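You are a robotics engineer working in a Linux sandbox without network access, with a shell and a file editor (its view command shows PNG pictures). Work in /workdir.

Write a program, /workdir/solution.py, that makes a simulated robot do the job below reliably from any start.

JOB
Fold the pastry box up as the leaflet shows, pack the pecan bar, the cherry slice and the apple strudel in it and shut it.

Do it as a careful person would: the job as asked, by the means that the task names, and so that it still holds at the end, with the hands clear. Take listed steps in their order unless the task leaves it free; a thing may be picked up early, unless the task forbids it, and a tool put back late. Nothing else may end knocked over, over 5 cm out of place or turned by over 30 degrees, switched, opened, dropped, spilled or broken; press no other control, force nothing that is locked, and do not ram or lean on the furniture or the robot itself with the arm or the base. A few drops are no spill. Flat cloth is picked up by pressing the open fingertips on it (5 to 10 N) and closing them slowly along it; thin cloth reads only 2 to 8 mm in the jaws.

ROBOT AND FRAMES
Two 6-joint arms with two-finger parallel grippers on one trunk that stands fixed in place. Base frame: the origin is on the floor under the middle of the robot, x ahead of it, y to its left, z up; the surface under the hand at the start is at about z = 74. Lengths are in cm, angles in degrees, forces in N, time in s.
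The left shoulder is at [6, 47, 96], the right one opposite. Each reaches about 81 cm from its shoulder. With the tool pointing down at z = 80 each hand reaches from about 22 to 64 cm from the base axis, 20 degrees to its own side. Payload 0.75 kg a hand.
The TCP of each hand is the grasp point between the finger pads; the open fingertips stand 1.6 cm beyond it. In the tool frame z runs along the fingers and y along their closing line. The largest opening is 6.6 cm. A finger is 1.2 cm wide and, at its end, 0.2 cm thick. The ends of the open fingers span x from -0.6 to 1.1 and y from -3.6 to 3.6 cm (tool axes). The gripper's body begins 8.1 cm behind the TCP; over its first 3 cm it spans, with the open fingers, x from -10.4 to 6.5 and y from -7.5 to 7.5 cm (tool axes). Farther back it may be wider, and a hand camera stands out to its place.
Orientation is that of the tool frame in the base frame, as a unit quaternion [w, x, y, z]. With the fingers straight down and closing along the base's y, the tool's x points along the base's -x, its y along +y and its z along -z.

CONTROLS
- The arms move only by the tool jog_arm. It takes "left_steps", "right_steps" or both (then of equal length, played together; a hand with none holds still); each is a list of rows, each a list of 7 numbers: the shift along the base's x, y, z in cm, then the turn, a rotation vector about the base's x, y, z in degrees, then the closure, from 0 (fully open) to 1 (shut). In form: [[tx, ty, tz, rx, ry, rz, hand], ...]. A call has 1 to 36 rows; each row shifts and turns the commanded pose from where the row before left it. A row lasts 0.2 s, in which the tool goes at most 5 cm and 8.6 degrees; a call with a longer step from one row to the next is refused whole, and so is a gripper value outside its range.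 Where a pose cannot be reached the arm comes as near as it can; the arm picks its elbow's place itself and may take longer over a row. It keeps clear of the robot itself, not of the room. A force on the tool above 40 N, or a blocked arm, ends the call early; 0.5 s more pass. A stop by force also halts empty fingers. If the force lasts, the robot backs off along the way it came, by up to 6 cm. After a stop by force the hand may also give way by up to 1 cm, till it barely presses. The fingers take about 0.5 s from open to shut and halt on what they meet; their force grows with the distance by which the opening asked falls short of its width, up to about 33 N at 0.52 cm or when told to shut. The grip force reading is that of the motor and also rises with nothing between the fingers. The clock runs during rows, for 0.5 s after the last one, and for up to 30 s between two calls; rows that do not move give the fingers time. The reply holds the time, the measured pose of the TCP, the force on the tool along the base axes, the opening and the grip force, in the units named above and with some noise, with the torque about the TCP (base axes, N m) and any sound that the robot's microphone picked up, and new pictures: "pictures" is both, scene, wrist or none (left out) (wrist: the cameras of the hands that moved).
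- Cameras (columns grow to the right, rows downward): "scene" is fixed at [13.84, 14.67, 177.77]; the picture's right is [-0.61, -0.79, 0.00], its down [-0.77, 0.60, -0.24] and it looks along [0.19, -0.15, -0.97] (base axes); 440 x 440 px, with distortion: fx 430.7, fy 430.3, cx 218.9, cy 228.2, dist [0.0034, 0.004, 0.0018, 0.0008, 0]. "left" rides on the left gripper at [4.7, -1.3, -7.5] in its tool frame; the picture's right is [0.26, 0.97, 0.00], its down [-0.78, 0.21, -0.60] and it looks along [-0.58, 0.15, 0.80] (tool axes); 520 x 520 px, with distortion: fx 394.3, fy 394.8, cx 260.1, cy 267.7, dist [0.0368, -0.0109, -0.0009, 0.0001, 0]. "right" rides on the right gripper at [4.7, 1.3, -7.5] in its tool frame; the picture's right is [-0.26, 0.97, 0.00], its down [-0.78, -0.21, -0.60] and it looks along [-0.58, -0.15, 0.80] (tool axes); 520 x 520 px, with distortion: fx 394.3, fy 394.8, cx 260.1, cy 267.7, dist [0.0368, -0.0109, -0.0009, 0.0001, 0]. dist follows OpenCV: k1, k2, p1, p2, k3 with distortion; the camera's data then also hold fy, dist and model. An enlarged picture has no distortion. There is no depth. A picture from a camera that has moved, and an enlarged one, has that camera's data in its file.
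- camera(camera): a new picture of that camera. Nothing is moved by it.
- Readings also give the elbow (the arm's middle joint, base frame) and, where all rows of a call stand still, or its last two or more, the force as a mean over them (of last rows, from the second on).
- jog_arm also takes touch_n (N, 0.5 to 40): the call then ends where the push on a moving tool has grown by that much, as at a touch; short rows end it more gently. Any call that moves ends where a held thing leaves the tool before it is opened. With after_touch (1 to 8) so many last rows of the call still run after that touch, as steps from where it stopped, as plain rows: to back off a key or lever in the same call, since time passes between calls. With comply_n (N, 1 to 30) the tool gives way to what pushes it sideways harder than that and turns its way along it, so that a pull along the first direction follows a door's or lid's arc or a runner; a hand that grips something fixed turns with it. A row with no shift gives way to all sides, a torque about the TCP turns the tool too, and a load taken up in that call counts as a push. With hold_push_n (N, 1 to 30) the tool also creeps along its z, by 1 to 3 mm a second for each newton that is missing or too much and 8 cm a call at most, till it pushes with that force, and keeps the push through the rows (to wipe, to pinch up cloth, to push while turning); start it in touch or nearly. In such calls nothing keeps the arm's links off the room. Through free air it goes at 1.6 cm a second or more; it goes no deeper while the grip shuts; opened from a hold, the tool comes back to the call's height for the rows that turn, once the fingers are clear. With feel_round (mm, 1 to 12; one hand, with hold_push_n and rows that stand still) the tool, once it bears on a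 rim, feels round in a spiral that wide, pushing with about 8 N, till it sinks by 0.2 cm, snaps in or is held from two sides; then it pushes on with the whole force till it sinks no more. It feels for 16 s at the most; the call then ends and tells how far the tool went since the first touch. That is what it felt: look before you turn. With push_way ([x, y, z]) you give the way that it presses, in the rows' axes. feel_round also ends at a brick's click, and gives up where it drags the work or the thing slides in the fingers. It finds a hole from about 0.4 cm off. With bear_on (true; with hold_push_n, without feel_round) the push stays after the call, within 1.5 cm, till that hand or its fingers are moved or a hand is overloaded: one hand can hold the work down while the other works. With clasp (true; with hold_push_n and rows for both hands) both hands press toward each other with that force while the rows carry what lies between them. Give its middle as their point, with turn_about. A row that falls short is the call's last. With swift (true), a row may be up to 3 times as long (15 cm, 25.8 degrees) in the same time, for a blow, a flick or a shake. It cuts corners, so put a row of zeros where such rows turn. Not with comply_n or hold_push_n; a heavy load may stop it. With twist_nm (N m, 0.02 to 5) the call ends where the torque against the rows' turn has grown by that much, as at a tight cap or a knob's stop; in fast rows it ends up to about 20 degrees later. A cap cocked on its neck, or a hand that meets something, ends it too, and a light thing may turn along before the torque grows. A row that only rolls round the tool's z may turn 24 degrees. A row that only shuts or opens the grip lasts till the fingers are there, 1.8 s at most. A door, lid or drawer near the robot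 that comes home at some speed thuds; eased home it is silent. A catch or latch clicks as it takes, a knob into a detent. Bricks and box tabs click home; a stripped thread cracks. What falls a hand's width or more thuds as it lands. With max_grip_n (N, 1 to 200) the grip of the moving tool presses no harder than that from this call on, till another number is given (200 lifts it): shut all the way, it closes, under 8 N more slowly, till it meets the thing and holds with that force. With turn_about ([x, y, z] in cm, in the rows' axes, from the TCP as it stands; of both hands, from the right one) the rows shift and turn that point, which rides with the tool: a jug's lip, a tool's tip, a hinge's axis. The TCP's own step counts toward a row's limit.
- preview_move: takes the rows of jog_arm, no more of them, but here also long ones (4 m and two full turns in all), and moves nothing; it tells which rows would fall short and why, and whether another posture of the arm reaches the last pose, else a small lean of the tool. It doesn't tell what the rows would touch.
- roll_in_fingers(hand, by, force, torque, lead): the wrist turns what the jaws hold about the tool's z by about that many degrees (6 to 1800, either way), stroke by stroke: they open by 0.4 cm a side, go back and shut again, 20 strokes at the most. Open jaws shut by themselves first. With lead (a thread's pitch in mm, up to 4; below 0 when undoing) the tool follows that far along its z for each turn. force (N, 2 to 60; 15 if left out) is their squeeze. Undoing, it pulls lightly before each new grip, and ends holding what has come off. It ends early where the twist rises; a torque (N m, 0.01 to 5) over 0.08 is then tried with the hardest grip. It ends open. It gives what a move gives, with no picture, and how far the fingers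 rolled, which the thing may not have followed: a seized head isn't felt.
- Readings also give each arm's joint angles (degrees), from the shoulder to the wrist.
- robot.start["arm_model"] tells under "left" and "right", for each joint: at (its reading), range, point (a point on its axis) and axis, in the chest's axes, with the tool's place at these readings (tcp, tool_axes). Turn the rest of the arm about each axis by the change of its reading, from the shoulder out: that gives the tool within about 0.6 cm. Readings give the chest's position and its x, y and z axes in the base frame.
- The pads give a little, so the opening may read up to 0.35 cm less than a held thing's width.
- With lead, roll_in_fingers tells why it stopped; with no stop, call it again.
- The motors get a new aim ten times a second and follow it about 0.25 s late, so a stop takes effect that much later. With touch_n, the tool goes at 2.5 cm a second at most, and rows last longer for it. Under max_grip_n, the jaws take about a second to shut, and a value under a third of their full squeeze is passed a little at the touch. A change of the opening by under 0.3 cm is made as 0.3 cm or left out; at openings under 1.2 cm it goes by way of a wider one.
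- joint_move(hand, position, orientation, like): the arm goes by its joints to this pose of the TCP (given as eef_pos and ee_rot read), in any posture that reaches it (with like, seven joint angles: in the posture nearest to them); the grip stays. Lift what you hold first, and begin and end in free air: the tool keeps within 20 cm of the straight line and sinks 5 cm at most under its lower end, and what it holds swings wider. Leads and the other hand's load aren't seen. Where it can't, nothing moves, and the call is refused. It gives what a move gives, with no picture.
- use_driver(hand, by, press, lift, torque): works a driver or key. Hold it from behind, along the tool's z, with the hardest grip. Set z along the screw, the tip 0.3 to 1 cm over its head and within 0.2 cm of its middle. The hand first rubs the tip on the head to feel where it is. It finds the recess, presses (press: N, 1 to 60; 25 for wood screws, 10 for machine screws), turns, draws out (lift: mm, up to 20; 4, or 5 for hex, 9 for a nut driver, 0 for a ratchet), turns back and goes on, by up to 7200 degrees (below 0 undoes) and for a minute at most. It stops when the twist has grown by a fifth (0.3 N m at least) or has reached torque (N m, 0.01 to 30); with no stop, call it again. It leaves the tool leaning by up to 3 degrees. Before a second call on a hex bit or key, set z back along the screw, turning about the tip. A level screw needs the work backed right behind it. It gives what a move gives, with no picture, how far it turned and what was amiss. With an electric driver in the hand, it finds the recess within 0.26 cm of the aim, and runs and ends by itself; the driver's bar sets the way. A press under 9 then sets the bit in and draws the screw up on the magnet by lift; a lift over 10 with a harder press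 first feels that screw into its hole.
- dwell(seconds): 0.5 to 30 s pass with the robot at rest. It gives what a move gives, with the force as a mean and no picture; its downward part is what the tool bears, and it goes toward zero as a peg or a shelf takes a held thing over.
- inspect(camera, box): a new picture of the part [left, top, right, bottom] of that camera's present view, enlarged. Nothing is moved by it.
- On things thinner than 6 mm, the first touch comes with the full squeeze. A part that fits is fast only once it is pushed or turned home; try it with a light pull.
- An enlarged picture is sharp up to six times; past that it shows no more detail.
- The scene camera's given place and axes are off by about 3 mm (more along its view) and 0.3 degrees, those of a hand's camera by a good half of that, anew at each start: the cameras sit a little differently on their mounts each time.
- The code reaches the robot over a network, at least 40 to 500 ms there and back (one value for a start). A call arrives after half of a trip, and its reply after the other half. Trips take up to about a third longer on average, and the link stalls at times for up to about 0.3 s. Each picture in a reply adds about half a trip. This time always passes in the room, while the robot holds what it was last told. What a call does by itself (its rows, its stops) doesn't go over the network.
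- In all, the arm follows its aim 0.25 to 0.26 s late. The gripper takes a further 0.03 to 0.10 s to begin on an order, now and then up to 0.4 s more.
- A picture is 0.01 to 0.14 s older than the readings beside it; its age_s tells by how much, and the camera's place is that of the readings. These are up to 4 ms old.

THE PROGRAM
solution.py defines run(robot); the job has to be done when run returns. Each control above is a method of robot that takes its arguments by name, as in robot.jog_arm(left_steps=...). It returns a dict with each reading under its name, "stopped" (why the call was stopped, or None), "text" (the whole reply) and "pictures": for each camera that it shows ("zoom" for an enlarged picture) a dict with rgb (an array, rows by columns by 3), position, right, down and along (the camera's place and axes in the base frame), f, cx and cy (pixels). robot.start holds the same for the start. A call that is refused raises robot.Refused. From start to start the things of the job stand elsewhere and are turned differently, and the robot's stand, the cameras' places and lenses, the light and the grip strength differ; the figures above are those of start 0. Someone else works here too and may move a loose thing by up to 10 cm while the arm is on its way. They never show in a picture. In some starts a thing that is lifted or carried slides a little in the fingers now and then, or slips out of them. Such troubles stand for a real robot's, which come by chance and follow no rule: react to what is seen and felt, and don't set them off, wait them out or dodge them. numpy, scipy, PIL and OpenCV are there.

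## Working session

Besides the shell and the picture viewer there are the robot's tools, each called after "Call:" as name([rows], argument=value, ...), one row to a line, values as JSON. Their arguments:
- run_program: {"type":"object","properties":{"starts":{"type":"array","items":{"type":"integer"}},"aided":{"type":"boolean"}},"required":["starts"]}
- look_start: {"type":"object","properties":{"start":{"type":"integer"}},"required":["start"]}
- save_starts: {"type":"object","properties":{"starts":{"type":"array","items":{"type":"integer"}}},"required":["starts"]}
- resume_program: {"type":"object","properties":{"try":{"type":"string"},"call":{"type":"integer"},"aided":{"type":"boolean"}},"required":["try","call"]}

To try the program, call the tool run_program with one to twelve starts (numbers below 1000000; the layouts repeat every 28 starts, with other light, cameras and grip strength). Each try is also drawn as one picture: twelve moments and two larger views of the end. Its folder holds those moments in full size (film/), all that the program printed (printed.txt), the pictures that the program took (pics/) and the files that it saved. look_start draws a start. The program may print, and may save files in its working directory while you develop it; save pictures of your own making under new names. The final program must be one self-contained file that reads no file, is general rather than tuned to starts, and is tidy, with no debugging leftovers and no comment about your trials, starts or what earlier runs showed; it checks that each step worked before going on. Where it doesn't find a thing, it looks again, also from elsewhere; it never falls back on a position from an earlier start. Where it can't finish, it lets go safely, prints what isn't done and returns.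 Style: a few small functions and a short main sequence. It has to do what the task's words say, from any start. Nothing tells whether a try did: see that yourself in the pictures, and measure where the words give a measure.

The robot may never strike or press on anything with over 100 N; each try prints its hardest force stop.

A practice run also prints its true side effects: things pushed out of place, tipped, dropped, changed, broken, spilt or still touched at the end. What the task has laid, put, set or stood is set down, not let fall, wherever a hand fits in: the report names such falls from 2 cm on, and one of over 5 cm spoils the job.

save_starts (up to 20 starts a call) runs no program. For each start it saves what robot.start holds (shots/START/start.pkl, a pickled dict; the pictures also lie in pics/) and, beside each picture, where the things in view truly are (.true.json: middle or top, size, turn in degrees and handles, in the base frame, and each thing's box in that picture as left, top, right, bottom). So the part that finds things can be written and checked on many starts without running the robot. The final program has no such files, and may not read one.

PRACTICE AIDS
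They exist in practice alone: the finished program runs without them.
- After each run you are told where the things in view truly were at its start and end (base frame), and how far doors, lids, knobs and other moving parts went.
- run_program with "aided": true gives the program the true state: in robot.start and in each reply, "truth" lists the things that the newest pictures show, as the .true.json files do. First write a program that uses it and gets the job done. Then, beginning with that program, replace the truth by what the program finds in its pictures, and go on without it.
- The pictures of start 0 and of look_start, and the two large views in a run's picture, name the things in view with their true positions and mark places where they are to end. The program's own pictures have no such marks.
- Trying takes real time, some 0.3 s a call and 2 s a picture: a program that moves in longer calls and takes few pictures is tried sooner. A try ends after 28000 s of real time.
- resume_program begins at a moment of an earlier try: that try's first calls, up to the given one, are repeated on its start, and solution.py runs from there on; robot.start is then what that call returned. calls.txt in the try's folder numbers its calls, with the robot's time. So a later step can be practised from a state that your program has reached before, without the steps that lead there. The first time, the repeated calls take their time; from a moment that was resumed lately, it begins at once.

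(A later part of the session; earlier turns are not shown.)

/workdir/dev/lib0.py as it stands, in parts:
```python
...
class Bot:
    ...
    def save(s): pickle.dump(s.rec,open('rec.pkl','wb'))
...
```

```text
truly, at the start (base frame, cm): pastry box middle [35.3, 18.9, 74.1], turned -12.0 degrees; pecan bar middle [39.3, -21.8, 75.6], turned -163.0 degrees; pastry box inside top [35.3, 19.0, 74.3], turned -12.0 degrees; cherry slice middle [32.3, -24.1, 75.5], turned -162.0 degrees; apple strudel middle [25.2, -26.4, 75.8], turned -165.0 degrees; pastry box wall top middle [32.3, 5.4, 74.1], turned to -0.0 degrees (shut 90.0, open 0.0); pastry box front wall middle [32.9, 7.9, 74.1], turned to -0.0 degrees (shut 90.0, open 0.0); pastry box inner wall middle [31.8, 2.9, 74.1], turned to -0.0 degrees (shut 90.0, open 0.0); pastry box left front ear middle [22.4, 10.0, 74.1], turned to -0.0 degrees (shut 90.0, open 0.0); baking tray middle [32.3, -24.1, 74.5], turned -162.0 degrees; pastry box left side middle [24.9, 21.2, 74.1], turned to 0.0 degrees (shut 90.0, open 0.0); pastry box right front ear middle [43.2, 5.4, 74.1], turned to -0.0 degrees (shut 90.0, open 0.0); pastry box right side middle [45.7, 16.5, 74.1], turned to 0.0 degrees (shut 90.0, open 0.0); pastry box back wall middle [37.7, 29.8, 74.1], turned to -0.0 degrees (shut 90.0, open 0.0); pastry box left back ear middle [27.3, 32.0, 74.1], turned to 0.0 degrees (shut 90.0, open 0.0); pastry box right back ear middle [48.1, 27.4, 74.1], turned to 0.0 degrees (shut 90.0, open 0.0)
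truly, at the end (base frame, cm): pastry box inside top [40.4, 3.4, 74.3], turned 8.0 degrees; baking tray middle [32.3, -24.1, 74.5], turned -162.0 degrees; pastry box back wall middle [39.2, 12.0, 76.4], turned to 90.7 degrees (shut 90.0, open 0.0); pastry box wall top middle [41.7, -5.3, 78.7], turned to 85.3 degrees (shut 90.0, open 0.0); pastry box front wall middle [41.7, -5.6, 76.4], turned to 89.4 degrees (shut 90.0, open 0.0); pastry box lid middle [40.4, 3.7, 78.3], turned to 91.5 degrees (shut 90.0, open 0.0); pastry box inner wall middle [41.6, -4.9, 76.5], turned to 93.8 degrees (shut 90.0, open 0.0); pastry box lid flap middle [41.5, -4.5, 76.2], turned to 92.9 degrees (shut 90.0, open 0.0); pastry box left lid wing middle [32.5, 2.3, 76.6], turned to 87.6 degrees (shut 90.0, open 0.0); pastry box left side middle [32.1, 2.1, 76.4], turned to 89.6 degrees (shut 90.0, open 0.0); pastry box right lid wing middle [48.4, 4.6, 76.6], turned to 87.6 degrees (shut 90.0, open 0.0); pastry box right side middle [48.8, 4.4, 76.4], turned to 89.6 degrees (shut 90.0, open 0.0)
truly, parts that move: pastry box wall top turns from 90 (shut) to 0 (open) degrees: -0 at the start, -0 to 85.3 on the way, 85.3 at the end; pastry box front wall turns from 90 (shut) to 0 (open) degrees: -0 at the start, -0.1 to 91.8 on the way, 89.4 at the end; pastry box inner wall turns from 90 (shut) to 0 (open) degrees: -0 at the start, -0 to 124.8 on the way, 93.8 at the end; pastry box left front ear turns from 90 (shut) to 0 (open) degrees: -0 at the start, -0.1 to 172 on the way, 89.6 at the end; pastry box left side turns from 90 (shut) to 0 (open) degrees: 0 at the start, 0 to 134.1 on the way, 89.6 at the end; pastry box right front ear turns from 90 (shut) to 0 (open) degrees: -0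 at the start, -1.2 to 172 on the way, 89.6 at the end; pastry box right side turns from 90 (shut) to 0 (open) degrees: 0 at the start, 0 to 134.8 on the way, 89.6 at the end; pastry box back wall turns from 90 (shut) to 0 (open) degrees: -0 at the start, -1.6 to 91.2 on the way, 90.7 at the end
The box is folded, packed and shut.

start 152: the program ran to its end; ended at 2162 s after 1047 calls; force stops 1, the hardest at 40 N; side effects: none; picture: runs/120_start152/film.png
truly, at the start (base frame, cm): pastry box middle [46.0, 18.5, 74.1], turned -2.0 degrees; pecan bar middle [42.7, -21.4, 75.6], turned 134.0 degrees; pastry box inside top [46.0, 18.6, 74.3], turned -2.0 degrees; cherry slice middle [37.5, -16.1, 75.5], turned 134.0 degrees; apple strudel middle [32.4, -10.8, 75.8], turned 132.0 degrees; baking tray middle [37.5, -16.1, 74.5], turned 134.0 degrees; pastry box left front ear middle [34.9, 7.5, 74.1], turned to -0.0 degrees (shut 90.0, open 0.0); pastry box left side middle [35.3, 18.9, 74.1], turned to 0.0 degrees (shut 90.0, open 0.0); pastry box front wall middle [45.5, 7.3, 74.1], turned to -0.0 degrees (shut 90.0, open 0.0); pastry box wall top middle [45.4, 4.7, 74.1], turned to -0.0 degrees (shut 90.0, open 0.0); pastry box inner wall middle [45.3, 2.2, 74.1], turned to -0.0 degrees (shut 90.0, open 0.0); pastry box left back ear middle [35.8, 30.0, 74.1], turned to 0.0 degrees (shut 90.0, open 0.0); pastry box right front ear middle [56.2, 6.6, 74.1], turned to -0.0 degrees (shut 90.0, open 0.0); pastry box back wall middle [46.4, 29.6, 74.1], turned to -0.0 degrees (shut 90.0, open 0.0); pastry box right side middle [56.6, 18.0, 74.1], turned to 0.0 degrees (shut 90.0, open 0.0); pastry box right back ear middle [57.1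, 29.1, 74.1], turned to 0.0 degrees (shut 90.0, open 0.0)
truly, at the end (base frame, cm): pastry box inside top [41.1, 8.4, 74.3], turned -11.0 degrees; pastry box back wall middle [42.7, 16.9, 76.4], turned to 90.8 degrees (shut 90.0, open 0.0); baking tray middle [37.5, -16.1, 74.5], turned 134.0 degrees; pastry box left lid wing middle [33.2, 10.0, 76.6], turned to 87.6 degrees (shut 90.0, open 0.0); pastry box left side middle [32.8, 9.8, 76.4], turned to 89.6 degrees (shut 90.0, open 0.0); pastry box lid middle [41.1, 8.7, 78.3], turned to 91.5 degrees (shut 90.0, open 0.0); pastry box wall top middle [39.4, -0.2, 78.7], turned to 86.5 degrees (shut 90.0, open 0.0); pastry box right lid wing middle [49.0, 6.9, 76.6], turned to 87.6 degrees (shut 90.0, open 0.0); pastry box right side middle [49.3, 6.6, 76.4], turned to 89.6 degrees (shut 90.0, open 0.0); pastry box front wall middle [39.4, -0.5, 76.4], turned to 89.4 degrees (shut 90.0, open 0.0); pastry box inner wall middle [39.5, 0.2, 76.5], turned to 92.5 degrees (shut 90.0, open 0.0)
truly, parts that move: pastry box left front ear turns from 90 (shut) to 0 (open) degrees: -0 at the start, -0.2 to 172 on the way, 89.6 at the end; pastry box left side turns from 90 (shut) to 0 (open) degrees: 0 at the start, 0 to 134.2 on the way, 89.6 at the end; pastry box front wall turns from 90 (shut) to 0 (open) degrees: -0 at the start, -0.1 to 93.1 on the way, 89.4 at the end; pastry box wall top turns from 90 (shut) to 0 (open) degrees: -0 at the start, -0 to 87.6 on the way, 86.5 at the end; pastry box inner wall turns from 90 (shut) to 0 (open) degrees: -0 at the start, -0 to 122.8 on the way, 92.5 at the end; pastry box left back ear turns from 90 (shut) to 0 (open) degrees: 0 at the start, -0.2 to 172 on the way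, 97.5 at the end; pastry box right front ear turns from 90 (shut) to 0 (open) degrees: -0 at the start, -1.4 to 172 on the way, 89.6 at the end; pastry box back wall turns from 90 (shut) to 0 (open) degrees: -0 at the start, -1.4 to 91 on the way, 90.8 at the end
The box is folded, packed and shut.

start 153: the program ran to its end; ended at 1083 s after 650 calls; force stops 2, the hardest at 50 N; side effects: none; picture: runs/120_start153/film.png
truly, at the start (base frame, cm): pastry box middle [33.3, 20.6, 74.1], turned 25.0 degrees; pecan bar middle [36.5, -9.3, 75.6], turned -120.0 degrees; pastry box inside top [33.2, 20.8, 74.3], turned 25.0 degrees; cherry slice middle [32.9, -15.7, 75.5], turned -120.0 degrees; apple strudel middle [29.3, -22.2, 75.8], turned -122.0 degrees; pastry box right side middle [42.9, 25.2, 74.1], turned to 0.0 degrees (shut 90.0, open 0.0); pastry box front wall middle [38.1, 10.5, 74.1], turned to -0.0 degrees (shut 90.0, open 0.0); pastry box wall top middle [39.2, 8.2, 74.1], turned to -0.0 degrees (shut 90.0, open 0.0); pastry box right front ear middle [47.8, 14.9, 74.1], turned to -0.0 degrees (shut 90.0, open 0.0); baking tray middle [32.9, -15.7, 74.5], turned -119.0 degrees; pastry box left side middle [23.7, 16.1, 74.1], turned to 0.0 degrees (shut 90.0, open 0.0); pastry box back wall middle [28.5, 30.7, 74.1], turned to -0.0 degrees (shut 90.0, open 0.0); pastry box inner wall middle [40.3, 5.9, 74.1], turned to -0.0 degrees (shut 90.0, open 0.0); pastry box right back ear middle [38.2, 35.2, 74.1], turned to 0.0 degrees (shut 90.0, open 0.0); pastry box left front ear middle [28.6, 5.8, 74.1], turned to -0.0 degrees (shut 90.0, open 0.0); pastry box left back ear middle [18.9, 26.1, 74.1], turned to 0.0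 degrees (shut 90.0, open 0.0)
truly, at the end (base frame, cm): pastry box middle [28.5, 24.0, 74.2], turned -7.0 degrees; pecan bar middle [36.5, -9.3, 75.6], turned -120.0 degrees; pastry box inside top [28.5, 24.1, 74.3], turned -7.0 degrees; cherry slice middle [32.9, -15.7, 75.5], turned -120.0 degrees; apple strudel middle [29.3, -22.2, 75.8], turned -122.0 degrees; pastry box left back ear middle [20.9, 36.1, 76.3], turned to -1.0 degrees (shut 90.0, open 0.0); pastry box right back ear middle [38.8, 33.8, 76.3], turned to -0.4 degrees (shut 90.0, open 0.0); pastry box back wall middle [29.9, 35.0, 74.1], turned to 0.0 degrees (shut 90.0, open 0.0); pastry box left side middle [19.6, 25.1, 76.3], turned to 75.4 degrees (shut 90.0, open 0.0); pastry box right side middle [37.4, 22.8, 76.3], turned to 75.1 degrees (shut 90.0, open 0.0); pastry box lid middle [31.3, 45.6, 74.1], turned to 0.0 degrees (shut 90.0, open 0.0); pastry box left lid wing middle [21.7, 47.1, 74.2], turned to 0.0 degrees (shut 90.0, open 0.0); pastry box right lid wing middle [40.9, 44.7, 74.2], turned to 0.2 degrees (shut 90.0, open 0.0); baking tray middle [32.9, -15.7, 74.5], turned -119.0 degrees; pastry box left front ear middle [18.2, 13.8, 76.4], turned to 1.5 degrees (shut 90.0, open 0.0); pastry box right front ear middle [35.9, 11.5, 76.3], turned to -0.4 degrees (shut 90.0, open 0.0)
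truly, parts that move: pastry box right side turns from 90 (shut) to 0 (open) degrees: 0 at the start, 0 to 134.3 on the way, 75.1 at the end; pastry box front wall turns from 90 (shut) to 0 (open) degrees: -0 at the start, -0.2 to 0.4 on the way, -0.1 at the end; pastry box wall top turns from 90 (shut) to 0 (open) degrees: -0 at the start, -0 to 12.1 on the way, 0.3 at the end; pastry box right front ear turns from 90 (shut) to 0 (open) degrees: -0 at the start, -0.4 to 0.3 on the way, -0.4 at the end; pastry box left side turns from 90 (shut) to 0 (open) degrees: 0 at the start, 0 to 135.5 on the way, 75.4 at the end; pastry box back wall turns from 90 (shut) to 0 (open) degrees: -0 at the start, -0.5 to 0.3 on the way, 0 at the end; pastry box inner wall turns from 90 (shut) to 0 (open) degrees: -0 at the start, -0.1 to 41.8 on the way, 15.8 at the end; pastry box right back ear turns from 90 (shut) to 0 (open) degrees: 0 at the start, -0.4 to 0.5 on the way, -0.4 at the end
Stopped, since the box does not come to where it is needed. Not done: folding the ears in; locking the front wall; folding the lid's flap and wings; packing the pastries; shutting the lid.

start 154: the program ran to its end; ended at 1652 s after 911 calls; force stops 0; side effects: none; picture: runs/120_start154/film.png
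truly, at the start (base frame, cm): pastry box middle [35.8, 18.8, 74.1], turned -17.0 degrees; pecan bar middle [38.5, -18.7, 75.6], turned -157.0 degrees; pastry box inside top [35.8, 19.0, 74.3], turned -17.0 degrees; cherry slice middle [31.8, -21.7, 75.5], turned -157.0 degrees; apple strudel middle [25.0, -24.7, 75.8], turned -159.0 degrees; baking tray middle [31.8, -21.7, 74.5], turned -156.0 degrees; pastry box front wall middle [32.6, 8.1, 74.1], turned to -0.0 degrees (shut 90.0, open 0.0); pastry box wall top middle [31.9, 5.6, 74.1], turned to -0.0 degrees (shut 90.0, open 0.0); pastry box left side middle [25.5, 21.8, 74.1], turned to 0.0 degrees (shut 90.0, open 0.0); pastry box inner wall middle [31.1, 3.2, 74.1], turned to -0.0 degrees (shut 90.0, open 0.0); pastry box left front ear middle [22.3, 10.9, 74.1], turned to -0.0 degrees (shut 90.0, open 0.0); pastry box right side middle [46.0, 15.8, 74.1], turned to 0.0 degrees (shut 90.0, open 0.0); pastry box right front ear middle [42.7, 4.8, 74.1], turned to -0.0 degrees (shut 90.0, open 0.0); pastry box back wall middle [38.9, 29.5, 74.1], turned to -0.0 degrees (shut 90.0, open 0.0); pastry box left back ear middle [28.7, 32.5, 74.1], turned to 0.0 degrees (shut 90.0, open 0.0); pastry box right back ear middle [49.1, 26.4, 74.1], turned to 0.0 degrees (shut 90.0, open 0.0)
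truly, at the end (base frame, cm): pastry box inside top [40.5, 2.4, 74.3], turned 0.0 degrees; baking tray middle [31.8, -21.7, 74.5], turned -156.0 degrees; pastry box back wall middle [40.4, 11.1, 76.4], turned to 90.6 degrees (shut 90.0, open 0.0); pastry box wall top middle [40.6, -6.4, 78.7], turned to 85.3 degrees (shut 90.0, open 0.0); pastry box front wall middle [40.6, -6.7, 76.4], turned to 89.4 degrees (shut 90.0, open 0.0); pastry box inner wall middle [40.5, -6.0, 76.5], turned to 93.7 degrees (shut 90.0, open 0.0); pastry box left lid wing middle [32.5, 2.4, 76.6], turned to 87.6 degrees (shut 90.0, open 0.0); pastry box lid flap middle [40.5, -5.6, 76.2], turned to 92.0 degrees (shut 90.0, open 0.0); pastry box lid middle [40.5, 2.7, 78.3], turned to 91.6 degrees (shut 90.0, open 0.0); pastry box left side middle [32.1, 2.2, 76.4], turned to 89.5 degrees (shut 90.0, open 0.0); pastry box right lid wing middle [48.5, 2.5, 76.6], turned to 87.6 degrees (shut 90.0, open 0.0); pastry box right side middle [48.9, 2.3, 76.4], turned to 89.5 degrees (shut 90.0, open 0.0)
truly, parts that move: pastry box front wall turns from 90 (shut) to 0 (open) degrees: -0 at the start, -0.1 to 91.2 on the way, 89.4 at the end; pastry box wall top turns from 90 (shut) to 0 (open) degrees: -0 at the start, -0.1 to 86.4 on the way, 85.3 at the end; pastry box left side turns from 90 (shut) to 0 (open) degrees: 0 at the start, 0 to 133.9 on the way, 89.5 at the end; pastry box inner wall turns from 90 (shut) to 0 (open) degrees: -0 at the start, -0 to 122.9 on the way, 93.7 at the end; pastry box left front ear turns from 90 (shut) to 0 (open) degrees: -0 at the start, -0 to 172 on the way, 89.6 at the end; pastry box right side turns from 90 (shut) to 0 (open) degrees: 0 at the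 start, 0 to 134.2 on the way, 89.5 at the end; pastry box right front ear turns from 90 (shut) to 0 (open) degrees: -0 at the start, -0.2 to 172 on the way, 89.6 at the end; pastry box back wall turns from 90 (shut) to 0 (open) degrees: -0 at the start, -1.4 to 91 on the way, 90.6 at the end
The box is folded, packed and shut.

start 155: the program ran to its end; ended at 1612 s after 887 calls; force stops 0; side effects: none; picture: runs/120_start155/film.png
truly, at the start (base frame, cm): pastry box middle [40.1, 19.1, 74.1], turned 15.0 degrees; pecan bar middle [47.5, -34.0, 75.6], turned 115.0 degrees; pastry box inside top [40.1, 19.3, 74.3], turned 15.0 degrees; cherry slice middle [44.4, -27.3, 75.5], turned 115.0 degrees; apple strudel middle [41.2, -20.6, 75.8], turned 113.0 degrees; pastry box left front ear middle [32.7, 5.4, 74.1], turned to -0.0 degrees (shut 90.0, open 0.0); pastry box left side middle [29.8, 16.4, 74.1], turned to 0.0 degrees (shut 90.0, open 0.0); pastry box front wall middle [42.9, 8.3, 74.1], turned to -0.0 degrees (shut 90.0, open 0.0); pastry box wall top middle [43.6, 5.8, 74.1], turned to -0.0 degrees (shut 90.0, open 0.0); pastry box inner wall middle [44.2, 3.3, 74.1], turned to -0.0 degrees (shut 90.0, open 0.0); pastry box left back ear middle [27.0, 27.2, 74.1], turned to 0.0 degrees (shut 90.0, open 0.0); pastry box right front ear middle [53.3, 10.7, 74.1], turned to -0.0 degrees (shut 90.0, open 0.0); baking tray middle [44.4, -27.3, 74.5], turned 115.0 degrees; pastry box right side middle [50.4, 21.8, 74.1], turned to 0.0 degrees (shut 90.0, open 0.0); pastry box back wall middle [37.3, 29.9, 74.1], turned to -0.0 degrees (shut 90.0, open 0.0); pastry box right back ear middle [47.6, 32.5, 74.1], turned to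 0.0 degrees (shut 90.0, open 0.0)
truly, at the end (base frame, cm): pastry box inside top [39.8, 1.9, 74.3], turned 0.0 degrees; baking tray middle [44.4, -27.3, 74.5], turned 115.0 degrees; pastry box back wall middle [39.9, 10.6, 76.4], turned to 90.7 degrees (shut 90.0, open 0.0); pastry box wall top middle [39.7, -6.9, 78.7], turned to 87.4 degrees (shut 90.0, open 0.0); pastry box front wall middle [39.7, -7.2, 76.4], turned to 89.4 degrees (shut 90.0, open 0.0); pastry box inner wall middle [39.7, -6.5, 76.5], turned to 91.7 degrees (shut 90.0, open 0.0); pastry box lid flap middle [39.7, -6.1, 76.2], turned to 91.0 degrees (shut 90.0, open 0.0); pastry box left lid wing middle [31.8, 2.0, 76.6], turned to 87.6 degrees (shut 90.0, open 0.0); pastry box lid middle [39.8, 2.1, 78.3], turned to 91.5 degrees (shut 90.0, open 0.0); pastry box left side middle [31.4, 1.7, 76.4], turned to 89.6 degrees (shut 90.0, open 0.0); pastry box right lid wing middle [47.8, 1.8, 76.6], turned to 87.6 degrees (shut 90.0, open 0.0); pastry box right side middle [48.2, 1.6, 76.4], turned to 89.6 degrees (shut 90.0, open 0.0)
truly, parts that move: pastry box left front ear turns from 90 (shut) to 0 (open) degrees: -0 at the start, -0.2 to 172 on the way, 89.6 at the end; pastry box left side turns from 90 (shut) to 0 (open) degrees: 0 at the start, 0 to 134.2 on the way, 89.6 at the end; pastry box front wall turns from 90 (shut) to 0 (open) degrees: -0 at the start, -0.1 to 93.4 on the way, 89.4 at the end; pastry box wall top turns from 90 (shut) to 0 (open) degrees: -0 at the start, -1.1 to 87.9 on the way, 87.4 at the end; pastry box inner wall turns from 90 (shut) to 0 (open) degrees: -0 at the start, -0 to 122.9 on the way, 91.7 at the end; pastry box left back ear turns from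 90 (shut) to 0 (open) degrees: 0 at the start, -0.2 to 172 on the way, 96.6 at the end; pastry box right front ear turns from 90 (shut) to 0 (open) degrees: -0 at the start, -1 to 172 on the way, 89.6 at the end; pastry box right side turns from 90 (shut) to 0 (open) degrees: 0 at the start, 0 to 134.7 on the way, 89.6 at the end
The box is folded, packed and shut.

start 156: the program ran to its end; ended at 1682 s after 973 calls; force stops 1, the hardest at 40 N; side effects: none; picture: runs/120_start156/film.png
truly, at the start (base frame, cm): pastry box middle [47.1, 17.1, 74.1], turned -10.0 degrees; pecan bar middle [48.1, -20.9, 75.6], turned -54.0 degrees; pastry box inside top [47.1, 17.3, 74.3], turned -10.0 degrees; cherry slice middle [52.5, -26.8, 75.5], turned -54.0 degrees; apple strudel middle [56.9, -32.7, 75.8], turned -56.0 degrees; pastry box left front ear middle [34.5, 7.8, 74.1], turned to -0.0 degrees (shut 90.0, open 0.0); pastry box left side middle [36.6, 19.0, 74.1], turned to 0.0 degrees (shut 90.0, open 0.0); pastry box front wall middle [45.1, 6.1, 74.1], turned to -0.0 degrees (shut 90.0, open 0.0); pastry box wall top middle [44.6, 3.5, 74.1], turned to -0.0 degrees (shut 90.0, open 0.0); pastry box inner wall middle [44.1, 1.0, 74.1], turned to -0.0 degrees (shut 90.0, open 0.0); pastry box left back ear middle [38.6, 29.9, 74.1], turned to 0.0 degrees (shut 90.0, open 0.0); pastry box right front ear middle [55.5, 3.9, 74.1], turned to -0.0 degrees (shut 90.0, open 0.0); pastry box back wall middle [49.1, 28.1, 74.1], turned to -0.0 degrees (shut 90.0, open 0.0); pastry box right side middle [57.6, 15.2, 74.1], turned to 0.0 degrees (shut 90.0, open 0.0); baking tray middle [52.5, -26.8, 74.5], turned -53.0 degrees; pastry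 box right back ear middle [59.6, 26.1, 74.1], turned to 0.0 degrees (shut 90.0, open 0.0)
truly, at the end (base frame, cm): pastry box middle [41.7, 2.4, 74.1], turned 2.0 degrees; pastry box inside top [41.7, 2.6, 74.3], turned 2.0 degrees; pastry box back wall middle [41.5, 11.3, 76.4], turned to 90.7 degrees (shut 90.0, open 0.0); baking tray middle [52.5, -26.8, 74.5], turned -53.0 degrees; pastry box wall top middle [42.0, -6.2, 78.7], turned to 86.5 degrees (shut 90.0, open 0.0); pastry box front wall middle [42.0, -6.5, 76.4], turned to 89.4 degrees (shut 90.0, open 0.0); pastry box inner wall middle [41.9, -5.8, 76.5], turned to 92.6 degrees (shut 90.0, open 0.0); pastry box left lid wing middle [33.7, 2.4, 76.6], turned to 87.6 degrees (shut 90.0, open 0.0); pastry box lid flap middle [41.9, -5.5, 76.2], turned to 89.5 degrees (shut 90.0, open 0.0); pastry box lid middle [41.7, 2.8, 78.3], turned to 91.5 degrees (shut 90.0, open 0.0); pastry box left side middle [33.3, 2.1, 76.4], turned to 89.5 degrees (shut 90.0, open 0.0); pastry box right lid wing middle [49.7, 2.8, 76.6], turned to 87.6 degrees (shut 90.0, open 0.0)
truly, parts that move: pastry box left front ear turns from 90 (shut) to 0 (open) degrees: -0 at the start, -0.4 to 172 on the way, 89.6 at the end; pastry box left side turns from 90 (shut) to 0 (open) degrees: 0 at the start, 0 to 134.4 on the way, 89.5 at the end; pastry box front wall turns from 90 (shut) to 0 (open) degrees: -0 at the start, -0.1 to 91.3 on the way, 89.4 at the end; pastry box wall top turns from 90 (shut) to 0 (open) degrees: -0 at the start, -0 to 87.1 on the way, 86.5 at the end; pastry box inner wall turns from 90 (shut) to 0 (open) degrees: -0 at the start, -0 to 121.6 on the way, 92.6 at the end; pastry box left back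 ear turns from 90 (shut) to 0 (open) degrees: 0 at the start, -0.4 to 172 on the way, 95 at the end; pastry box right front ear turns from 90 (shut) to 0 (open) degrees: -0 at the start, -2.1 to 172 on the way, 89.6 at the end; pastry box back wall turns from 90 (shut) to 0 (open) degrees: -0 at the start, -1.5 to 91 on the way, 90.7 at the end
The box is folded, packed and shut.

start 157: the program ran to its end; ended at 1964 s after 1043 calls; force stops 0; side effects: none; picture: runs/120_start157/film.png
truly, at the start (base frame, cm): pastry box middle [46.7, 4.0, 74.1], turned 13.0 degrees; pecan bar middle [41.2, -31.8, 75.6], turned 29.0 degrees; pastry box inside top [46.6, 4.2, 74.3], turned 13.0 degrees; cherry slice middle [47.6, -28.1, 75.5], turned 29.0 degrees; apple strudel middle [54.0, -24.4, 75.8], turned 27.0 degrees; baking tray middle [47.6, -28.1, 74.5], turned 30.0 degrees; pastry box left side middle [36.3, 1.6, 74.1], turned to 0.0 degrees (shut 90.0, open 0.0); pastry box left back ear middle [33.7, 12.4, 74.1], turned to 0.0 degrees (shut 90.0, open 0.0); pastry box left front ear middle [38.9, -9.5, 74.1], turned to -0.0 degrees (shut 90.0, open 0.0); pastry box inner wall middle [50.4, -11.8, 74.1], turned to -0.0 degrees (shut 90.0, open 0.0); pastry box wall top middle [49.8, -9.3, 74.1], turned to -0.0 degrees (shut 90.0, open 0.0); pastry box back wall middle [44.1, 14.9, 74.1], turned to -0.0 degrees (shut 90.0, open 0.0); pastry box left lid wing middle [32.1, 23.3, 74.1], turned to 0.0 degrees (shut 90.0, open 0.0); pastry box front wall middle [49.3, -6.8, 74.1], turned to -0.0 degrees (shut 90.0, open 0.0); pastry box lid middle [41.6, 25.3, 74.1], turned to 0.0 degrees (shut 90.0, open 0.0); pastry box right side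 middle [57.0, 6.5, 74.1], turned to 0.0 degrees (shut 90.0, open 0.0)
truly, at the end (base frame, cm): pastry box middle [41.0, 3.0, 74.1], turned -3.0 degrees; pastry box inside top [41.0, 3.2, 74.3], turned -3.0 degrees; baking tray middle [47.6, -28.1, 74.5], turned 30.0 degrees; pastry box back wall middle [41.4, 11.9, 76.4], turned to 90.7 degrees (shut 90.0, open 0.0); pastry box wall top middle [40.6, -5.6, 78.7], turned to 87.3 degrees (shut 90.0, open 0.0); pastry box front wall middle [40.6, -5.9, 76.4], turned to 89.4 degrees (shut 90.0, open 0.0); pastry box inner wall middle [40.6, -5.2, 76.5], turned to 91.8 degrees (shut 90.0, open 0.0); pastry box left lid wing middle [33.0, 3.6, 76.6], turned to 87.6 degrees (shut 90.0, open 0.0); pastry box left side middle [32.6, 3.4, 76.4], turned to 89.6 degrees (shut 90.0, open 0.0); pastry box lid middle [41.0, 3.4, 78.3], turned to 91.5 degrees (shut 90.0, open 0.0); pastry box right lid wing middle [49.0, 2.9, 76.6], turned to 87.6 degrees (shut 90.0, open 0.0)
truly, parts that move: pastry box left side turns from 90 (shut) to 0 (open) degrees: 0 at the start, 0 to 135.3 on the way, 89.6 at the end; pastry box left back ear turns from 90 (shut) to 0 (open) degrees: 0 at the start, -1.8 to 172 on the way, 95.9 at the end; pastry box left front ear turns from 90 (shut) to 0 (open) degrees: -0 at the start, -1.8 to 172 on the way, 89.6 at the end; pastry box inner wall turns from 90 (shut) to 0 (open) degrees: -0 at the start, -0 to 127.4 on the way, 91.8 at the end; pastry box wall top turns from 90 (shut) to 0 (open) degrees: -0 at the start, -0.1 to 88.3 on the way, 87.3 at the end; pastry box back wall turns from 90 (shut) to 0 (open) degrees: -0 at the start, -1.4 to 90.9 on the way, 90.7 at the end; pastry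 box left lid wing turns from 90 (shut) to 0 (open) degrees: 0 at the start, 0 to 151.1 on the way, 87.6 at the end; pastry box front wall turns from 90 (shut) to 0 (open) degrees: -0 at the start, -0.1 to 94.2 on the way, 89.4 at the end
The box is folded, packed and shut.

start 158: the program ran to its end; ended at 1701 s after 982 calls; force stops 0; side effects: none; picture: runs/120_start158/film.png
truly, at the start (base frame, cm): pastry box middle [46.8, 10.8, 74.1], turned -16.0 degrees; pecan bar middle [28.6, -23.7, 75.6], turned 13.0 degrees; pastry box inside top [46.8, 11.0, 74.3], turned -16.0 degrees; cherry slice middle [35.8, -22.0, 75.5], turned 13.0 degrees; apple strudel middle [43.0, -20.2, 75.8], turned 11.0 degrees; pastry box left side middle [36.5, 13.7, 74.1], turned to 0.0 degrees (shut 90.0, open 0.0); pastry box left front ear middle [33.4, 2.7, 74.1], turned to -0.0 degrees (shut 90.0, open 0.0); baking tray middle [35.8, -22.0, 74.5], turned 14.0 degrees; pastry box front wall middle [43.7, 0.1, 74.1], turned to -0.0 degrees (shut 90.0, open 0.0); pastry box wall top middle [43.0, -2.4, 74.1], turned to -0.0 degrees (shut 90.0, open 0.0); pastry box left back ear middle [39.6, 24.4, 74.1], turned to 0.0 degrees (shut 90.0, open 0.0); pastry box inner wall middle [42.3, -4.9, 74.1], turned to -0.0 degrees (shut 90.0, open 0.0); pastry box back wall middle [49.8, 21.6, 74.1], turned to -0.0 degrees (shut 90.0, open 0.0); pastry box right side middle [57.1, 7.9, 74.1], turned to 0.0 degrees (shut 90.0, open 0.0); pastry box right front ear middle [53.9, -3.1, 74.1], turned to -0.0 degrees (shut 90.0, open 0.0); pastry box left lid wing middle [43.5, 34.7, 74.1], turned to 0.0 degrees (shut 90.0, open 0.0)
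truly, at the end (base frame, cm): pastry box inside top [41.1, 0.7, 74.3], turned 3.0 degrees; baking tray middle [35.8, -22.0, 74.5], turned 14.0 degrees; pastry box wall top middle [41.5, -8.1, 78.7], turned to 86.8 degrees (shut 90.0, open 0.0); pastry box back wall middle [40.6, 9.4, 76.4], turned to 90.6 degrees (shut 90.0, open 0.0); pastry box front wall middle [41.5, -8.4, 76.4], turned to 89.4 degrees (shut 90.0, open 0.0); pastry box inner wall middle [41.5, -7.7, 76.5], turned to 92.2 degrees (shut 90.0, open 0.0); pastry box lid flap middle [41.5, -7.3, 76.2], turned to 89.4 degrees (shut 90.0, open 0.0); pastry box lid middle [41.0, 1.0, 78.3], turned to 91.6 degrees (shut 90.0, open 0.0); pastry box left side middle [32.7, 0.1, 76.4], turned to 89.5 degrees (shut 90.0, open 0.0)
truly, parts that move: pastry box left side turns from 90 (shut) to 0 (open) degrees: 0 at the start, 0 to 134.7 on the way, 89.5 at the end; pastry box left front ear turns from 90 (shut) to 0 (open) degrees: -0 at the start, -1 to 172 on the way, 89.6 at the end; pastry box front wall turns from 90 (shut) to 0 (open) degrees: -0 at the start, -0.1 to 94.2 on the way, 89.4 at the end; pastry box wall top turns from 90 (shut) to 0 (open) degrees: -0 at the start, -0 to 86.9 on the way, 86.8 at the end; pastry box left back ear turns from 90 (shut) to 0 (open) degrees: 0 at the start, -1 to 172 on the way, 93.1 at the end; pastry box inner wall turns from 90 (shut) to 0 (open) degrees: -0 at the start, -0 to 127 on the way, 92.2 at the end; pastry box back wall turns from 90 (shut) to 0 (open) degrees: -0 at the start, -1.5 to 91.4 on the way, 90.6 at the end; pastry box right side turns from 90 (shut) to 0 (open) degrees: 0 at the start, 0 to 134.5 on the way, 89.5 at the end
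The box is folded, packed and shut.

start 159: the program ran to its end; ended at 1813 s after 908 calls; force stops 1, the hardest at 47 N; side effects: none; picture: runs/120_start159/film.png
truly, at the start (base frame, cm): pastry box middle [36.5, 18.1, 74.1], turned -6.0 degrees; pecan bar middle [35.0, -9.5, 75.6], turned -15.0 degrees; pastry box inside top [36.5, 18.2, 74.3], turned -6.0 degrees; cherry slice middle [42.2, -11.4, 75.5], turned -15.0 degrees; apple strudel middle [49.4, -13.2, 75.8], turned -17.0 degrees; baking tray middle [42.2, -11.4, 74.5], turned -15.0 degrees; pastry box inner wall middle [34.9, 1.8, 74.1], turned to -0.0 degrees (shut 90.0, open 0.0); pastry box left side middle [25.9, 19.1, 74.1], turned to 0.0 degrees (shut 90.0, open 0.0); pastry box wall top middle [35.1, 4.4, 74.1], turned to -0.0 degrees (shut 90.0, open 0.0); pastry box front wall middle [35.4, 6.9, 74.1], turned to -0.0 degrees (shut 90.0, open 0.0); pastry box left front ear middle [24.7, 7.8, 74.1], turned to -0.0 degrees (shut 90.0, open 0.0); pastry box back wall middle [37.6, 29.2, 74.1], turned to -0.0 degrees (shut 90.0, open 0.0); pastry box left back ear middle [27.0, 30.2, 74.1], turned to 0.0 degrees (shut 90.0, open 0.0); pastry box right side middle [47.1, 17.0, 74.1], turned to 0.0 degrees (shut 90.0, open 0.0); pastry box right front ear middle [45.9, 5.6, 74.1], turned to -0.0 degrees (shut 90.0, open 0.0); pastry box right back ear middle [48.2, 28.1, 74.1], turned to 0.0 degrees (shut 90.0, open 0.0)
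truly, at the end (base frame, cm): pastry box middle [41.3, 7.7, 74.1], turned -8.0 degrees; pastry box inside top [41.3, 7.8, 74.3], turned -8.0 degrees; pastry box back wall middle [42.6, 16.5, 76.4], turned to 90.7 degrees (shut 90.0, open 0.0); pastry box left lid wing middle [33.4, 9.1, 76.6], turned to 87.6 degrees (shut 90.0, open 0.0); pastry box left side middle [32.9, 8.9, 76.4], turned to 89.5 degrees (shut 90.0, open 0.0); pastry box lid middle [41.3, 8.1, 78.3], turned to 91.6 degrees (shut 90.0, open 0.0); baking tray middle [42.2, -11.4, 74.5], turned -15.0 degrees; pastry box wall top middle [40.0, -0.8, 78.7], turned to 87.6 degrees (shut 90.0, open 0.0); pastry box right lid wing middle [49.2, 6.7, 76.6], turned to 87.6 degrees (shut 90.0, open 0.0); pastry box right side middle [49.6, 6.4, 76.4], turned to 89.5 degrees (shut 90.0, open 0.0); pastry box front wall middle [39.9, -1.2, 76.4], turned to 89.4 degrees (shut 90.0, open 0.0); pastry box inner wall middle [40.0, -0.5, 76.5], turned to 91.5 degrees (shut 90.0, open 0.0)
truly, parts that move: pastry box inner wall turns from 90 (shut) to 0 (open) degrees: -0 at the start, -0 to 125.8 on the way, 91.5 at the end; pastry box left side turns from 90 (shut) to 0 (open) degrees: 0 at the start, 0 to 129.5 on the way, 89.5 at the end; pastry box wall top turns from 90 (shut) to 0 (open) degrees: -0 at the start, -0 to 88.3 on the way, 87.6 at the end; pastry box front wall turns from 90 (shut) to 0 (open) degrees: -0 at the start, -0.2 to 94 on the way, 89.4 at the end; pastry box left front ear turns from 90 (shut) to 0 (open) degrees: -0 at the start, -1.2 to 172 on the way, 89.6 at the end; pastry box back wall turns from 90 (shut) to 0 (open) degrees: -0 at the start, -1.5 to 90.8 on the way, 90.7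 at the end; pastry box left back ear turns from 90 (shut) to 0 (open) degrees: 0 at the start, -1.2 to 172 on the way, 95.3 at the end; pastry box right side turns from 90 (shut) to 0 (open) degrees: 0 at the start, 0 to 134.9 on the way, 89.5 at the end
The box is folded, packed and shut.
```

```bash
cd /workdir; cmp solution.py dev/final_120.py && echo same; ls runs/120_start153 runs/120_start153/film; cat runs/120_start153/printed.txt | head -30; for s in 148 149 150 151 152 154 155 156 157 158 159; do echo "== $s"; cat runs/120_start$s/printed.txt; done
```

```text
same
runs/120_start153:
calls.txt
film
film.png
pics
printed.txt
solution.py

runs/120_start153/film:
00_0s.png
01_43s.png
02_79s.png
03_132s.png
04_183s.png
05_264s.png
06_368s.png
07_504s.png
08_657s.png
09_815s.png
10_954s.png
11_1083s.png
Stopped, since the box does not come to where it is needed. Not done: folding the ears in; locking the front wall; folding the lid's flap and wings; packing the pastries; shutting the lid.
== 148
The box is folded, packed and shut.
== 149
The box is folded, packed and shut.
== 150
The box is folded, packed and shut.
== 151
The box is folded, packed and shut.
== 152
The box is folded, packed and shut.
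== 154
The box is folded, packed and shut.
== 155
The box is folded, packed and shut.
== 156
The box is folded, packed and shut.
== 157
The box is folded, packed and shut.
== 158
The box is folded, packed and shut.
== 159
The box is folded, packed and shut.
```

View /workdir/runs/120_start153/film.png

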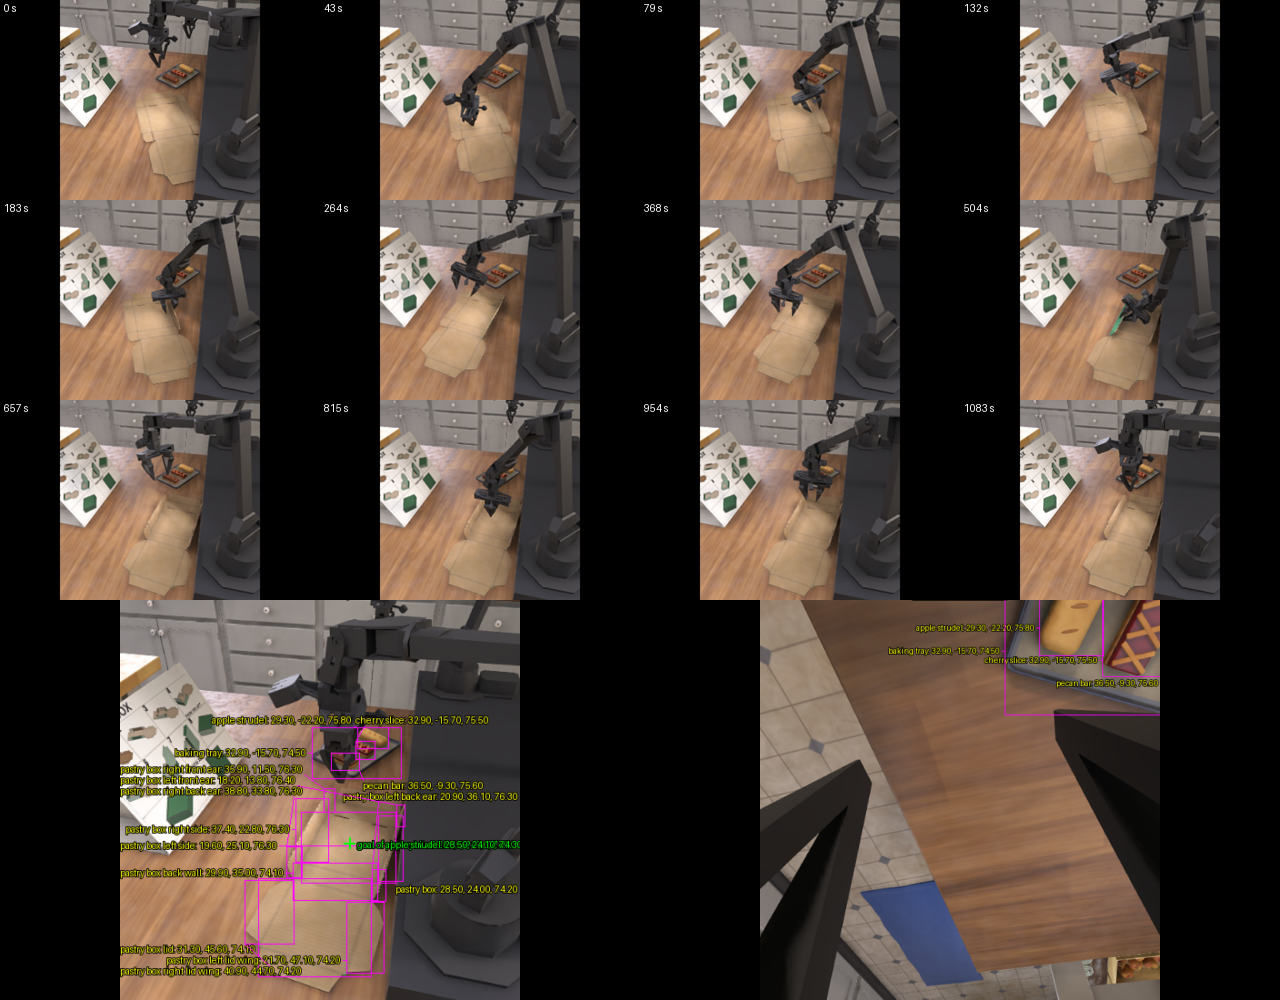

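```bash
cd /workdir; ls runs/120_start150/film; python3 - <<'E'
from PIL import Image, ImageDraw
import glob
ss=[148,149,150,151,152,154,155,156,157,158,159]
W=400
im=Image.new('RGB',(W*4,W*3))
for i,s in enumerate(ss):
    f=Image.open(f'runs/120_start{s}/film.png').convert('RGB')
    c=f.crop((120,600,520,1000))
    ImageDraw.Draw(c).text((4,4),str(s),fill=(255,255,255))
    im.paste(c,((i%4)*W,(i//4)*W))
im.save('pics/ends120.png')
im=Image.new('RGB',(W*4,W*3))
for i,s in enumerate(ss):
    f=Image.open(sorted(glob.glob(f'runs/120_start{s}/film/*'))[-1]).convert('RGB')
    print(f.size)
    c=f.resize((W,W))
    ImageDraw.Draw(c).text((4,4),str(s),fill=(255,255,255))
    im.paste(c,((i%4)*W,(i//4)*W))
im.save('pics/ends120b.png')
E
```

```text
00_0s.png
01_54s.png
02_103s.png
03_164s.png
04_260s.png
05_400s.png
06_620s.png
07_766s.png
08_945s.png
09_1161s.png
10_1431s.png
11_1700s.png
(640, 400)
(640, 400)
(640, 400)
(640, 400)
(640, 400)
(640, 400)
(640, 400)
(640, 400)
(640, 400)
(640, 400)
(640, 400)
```

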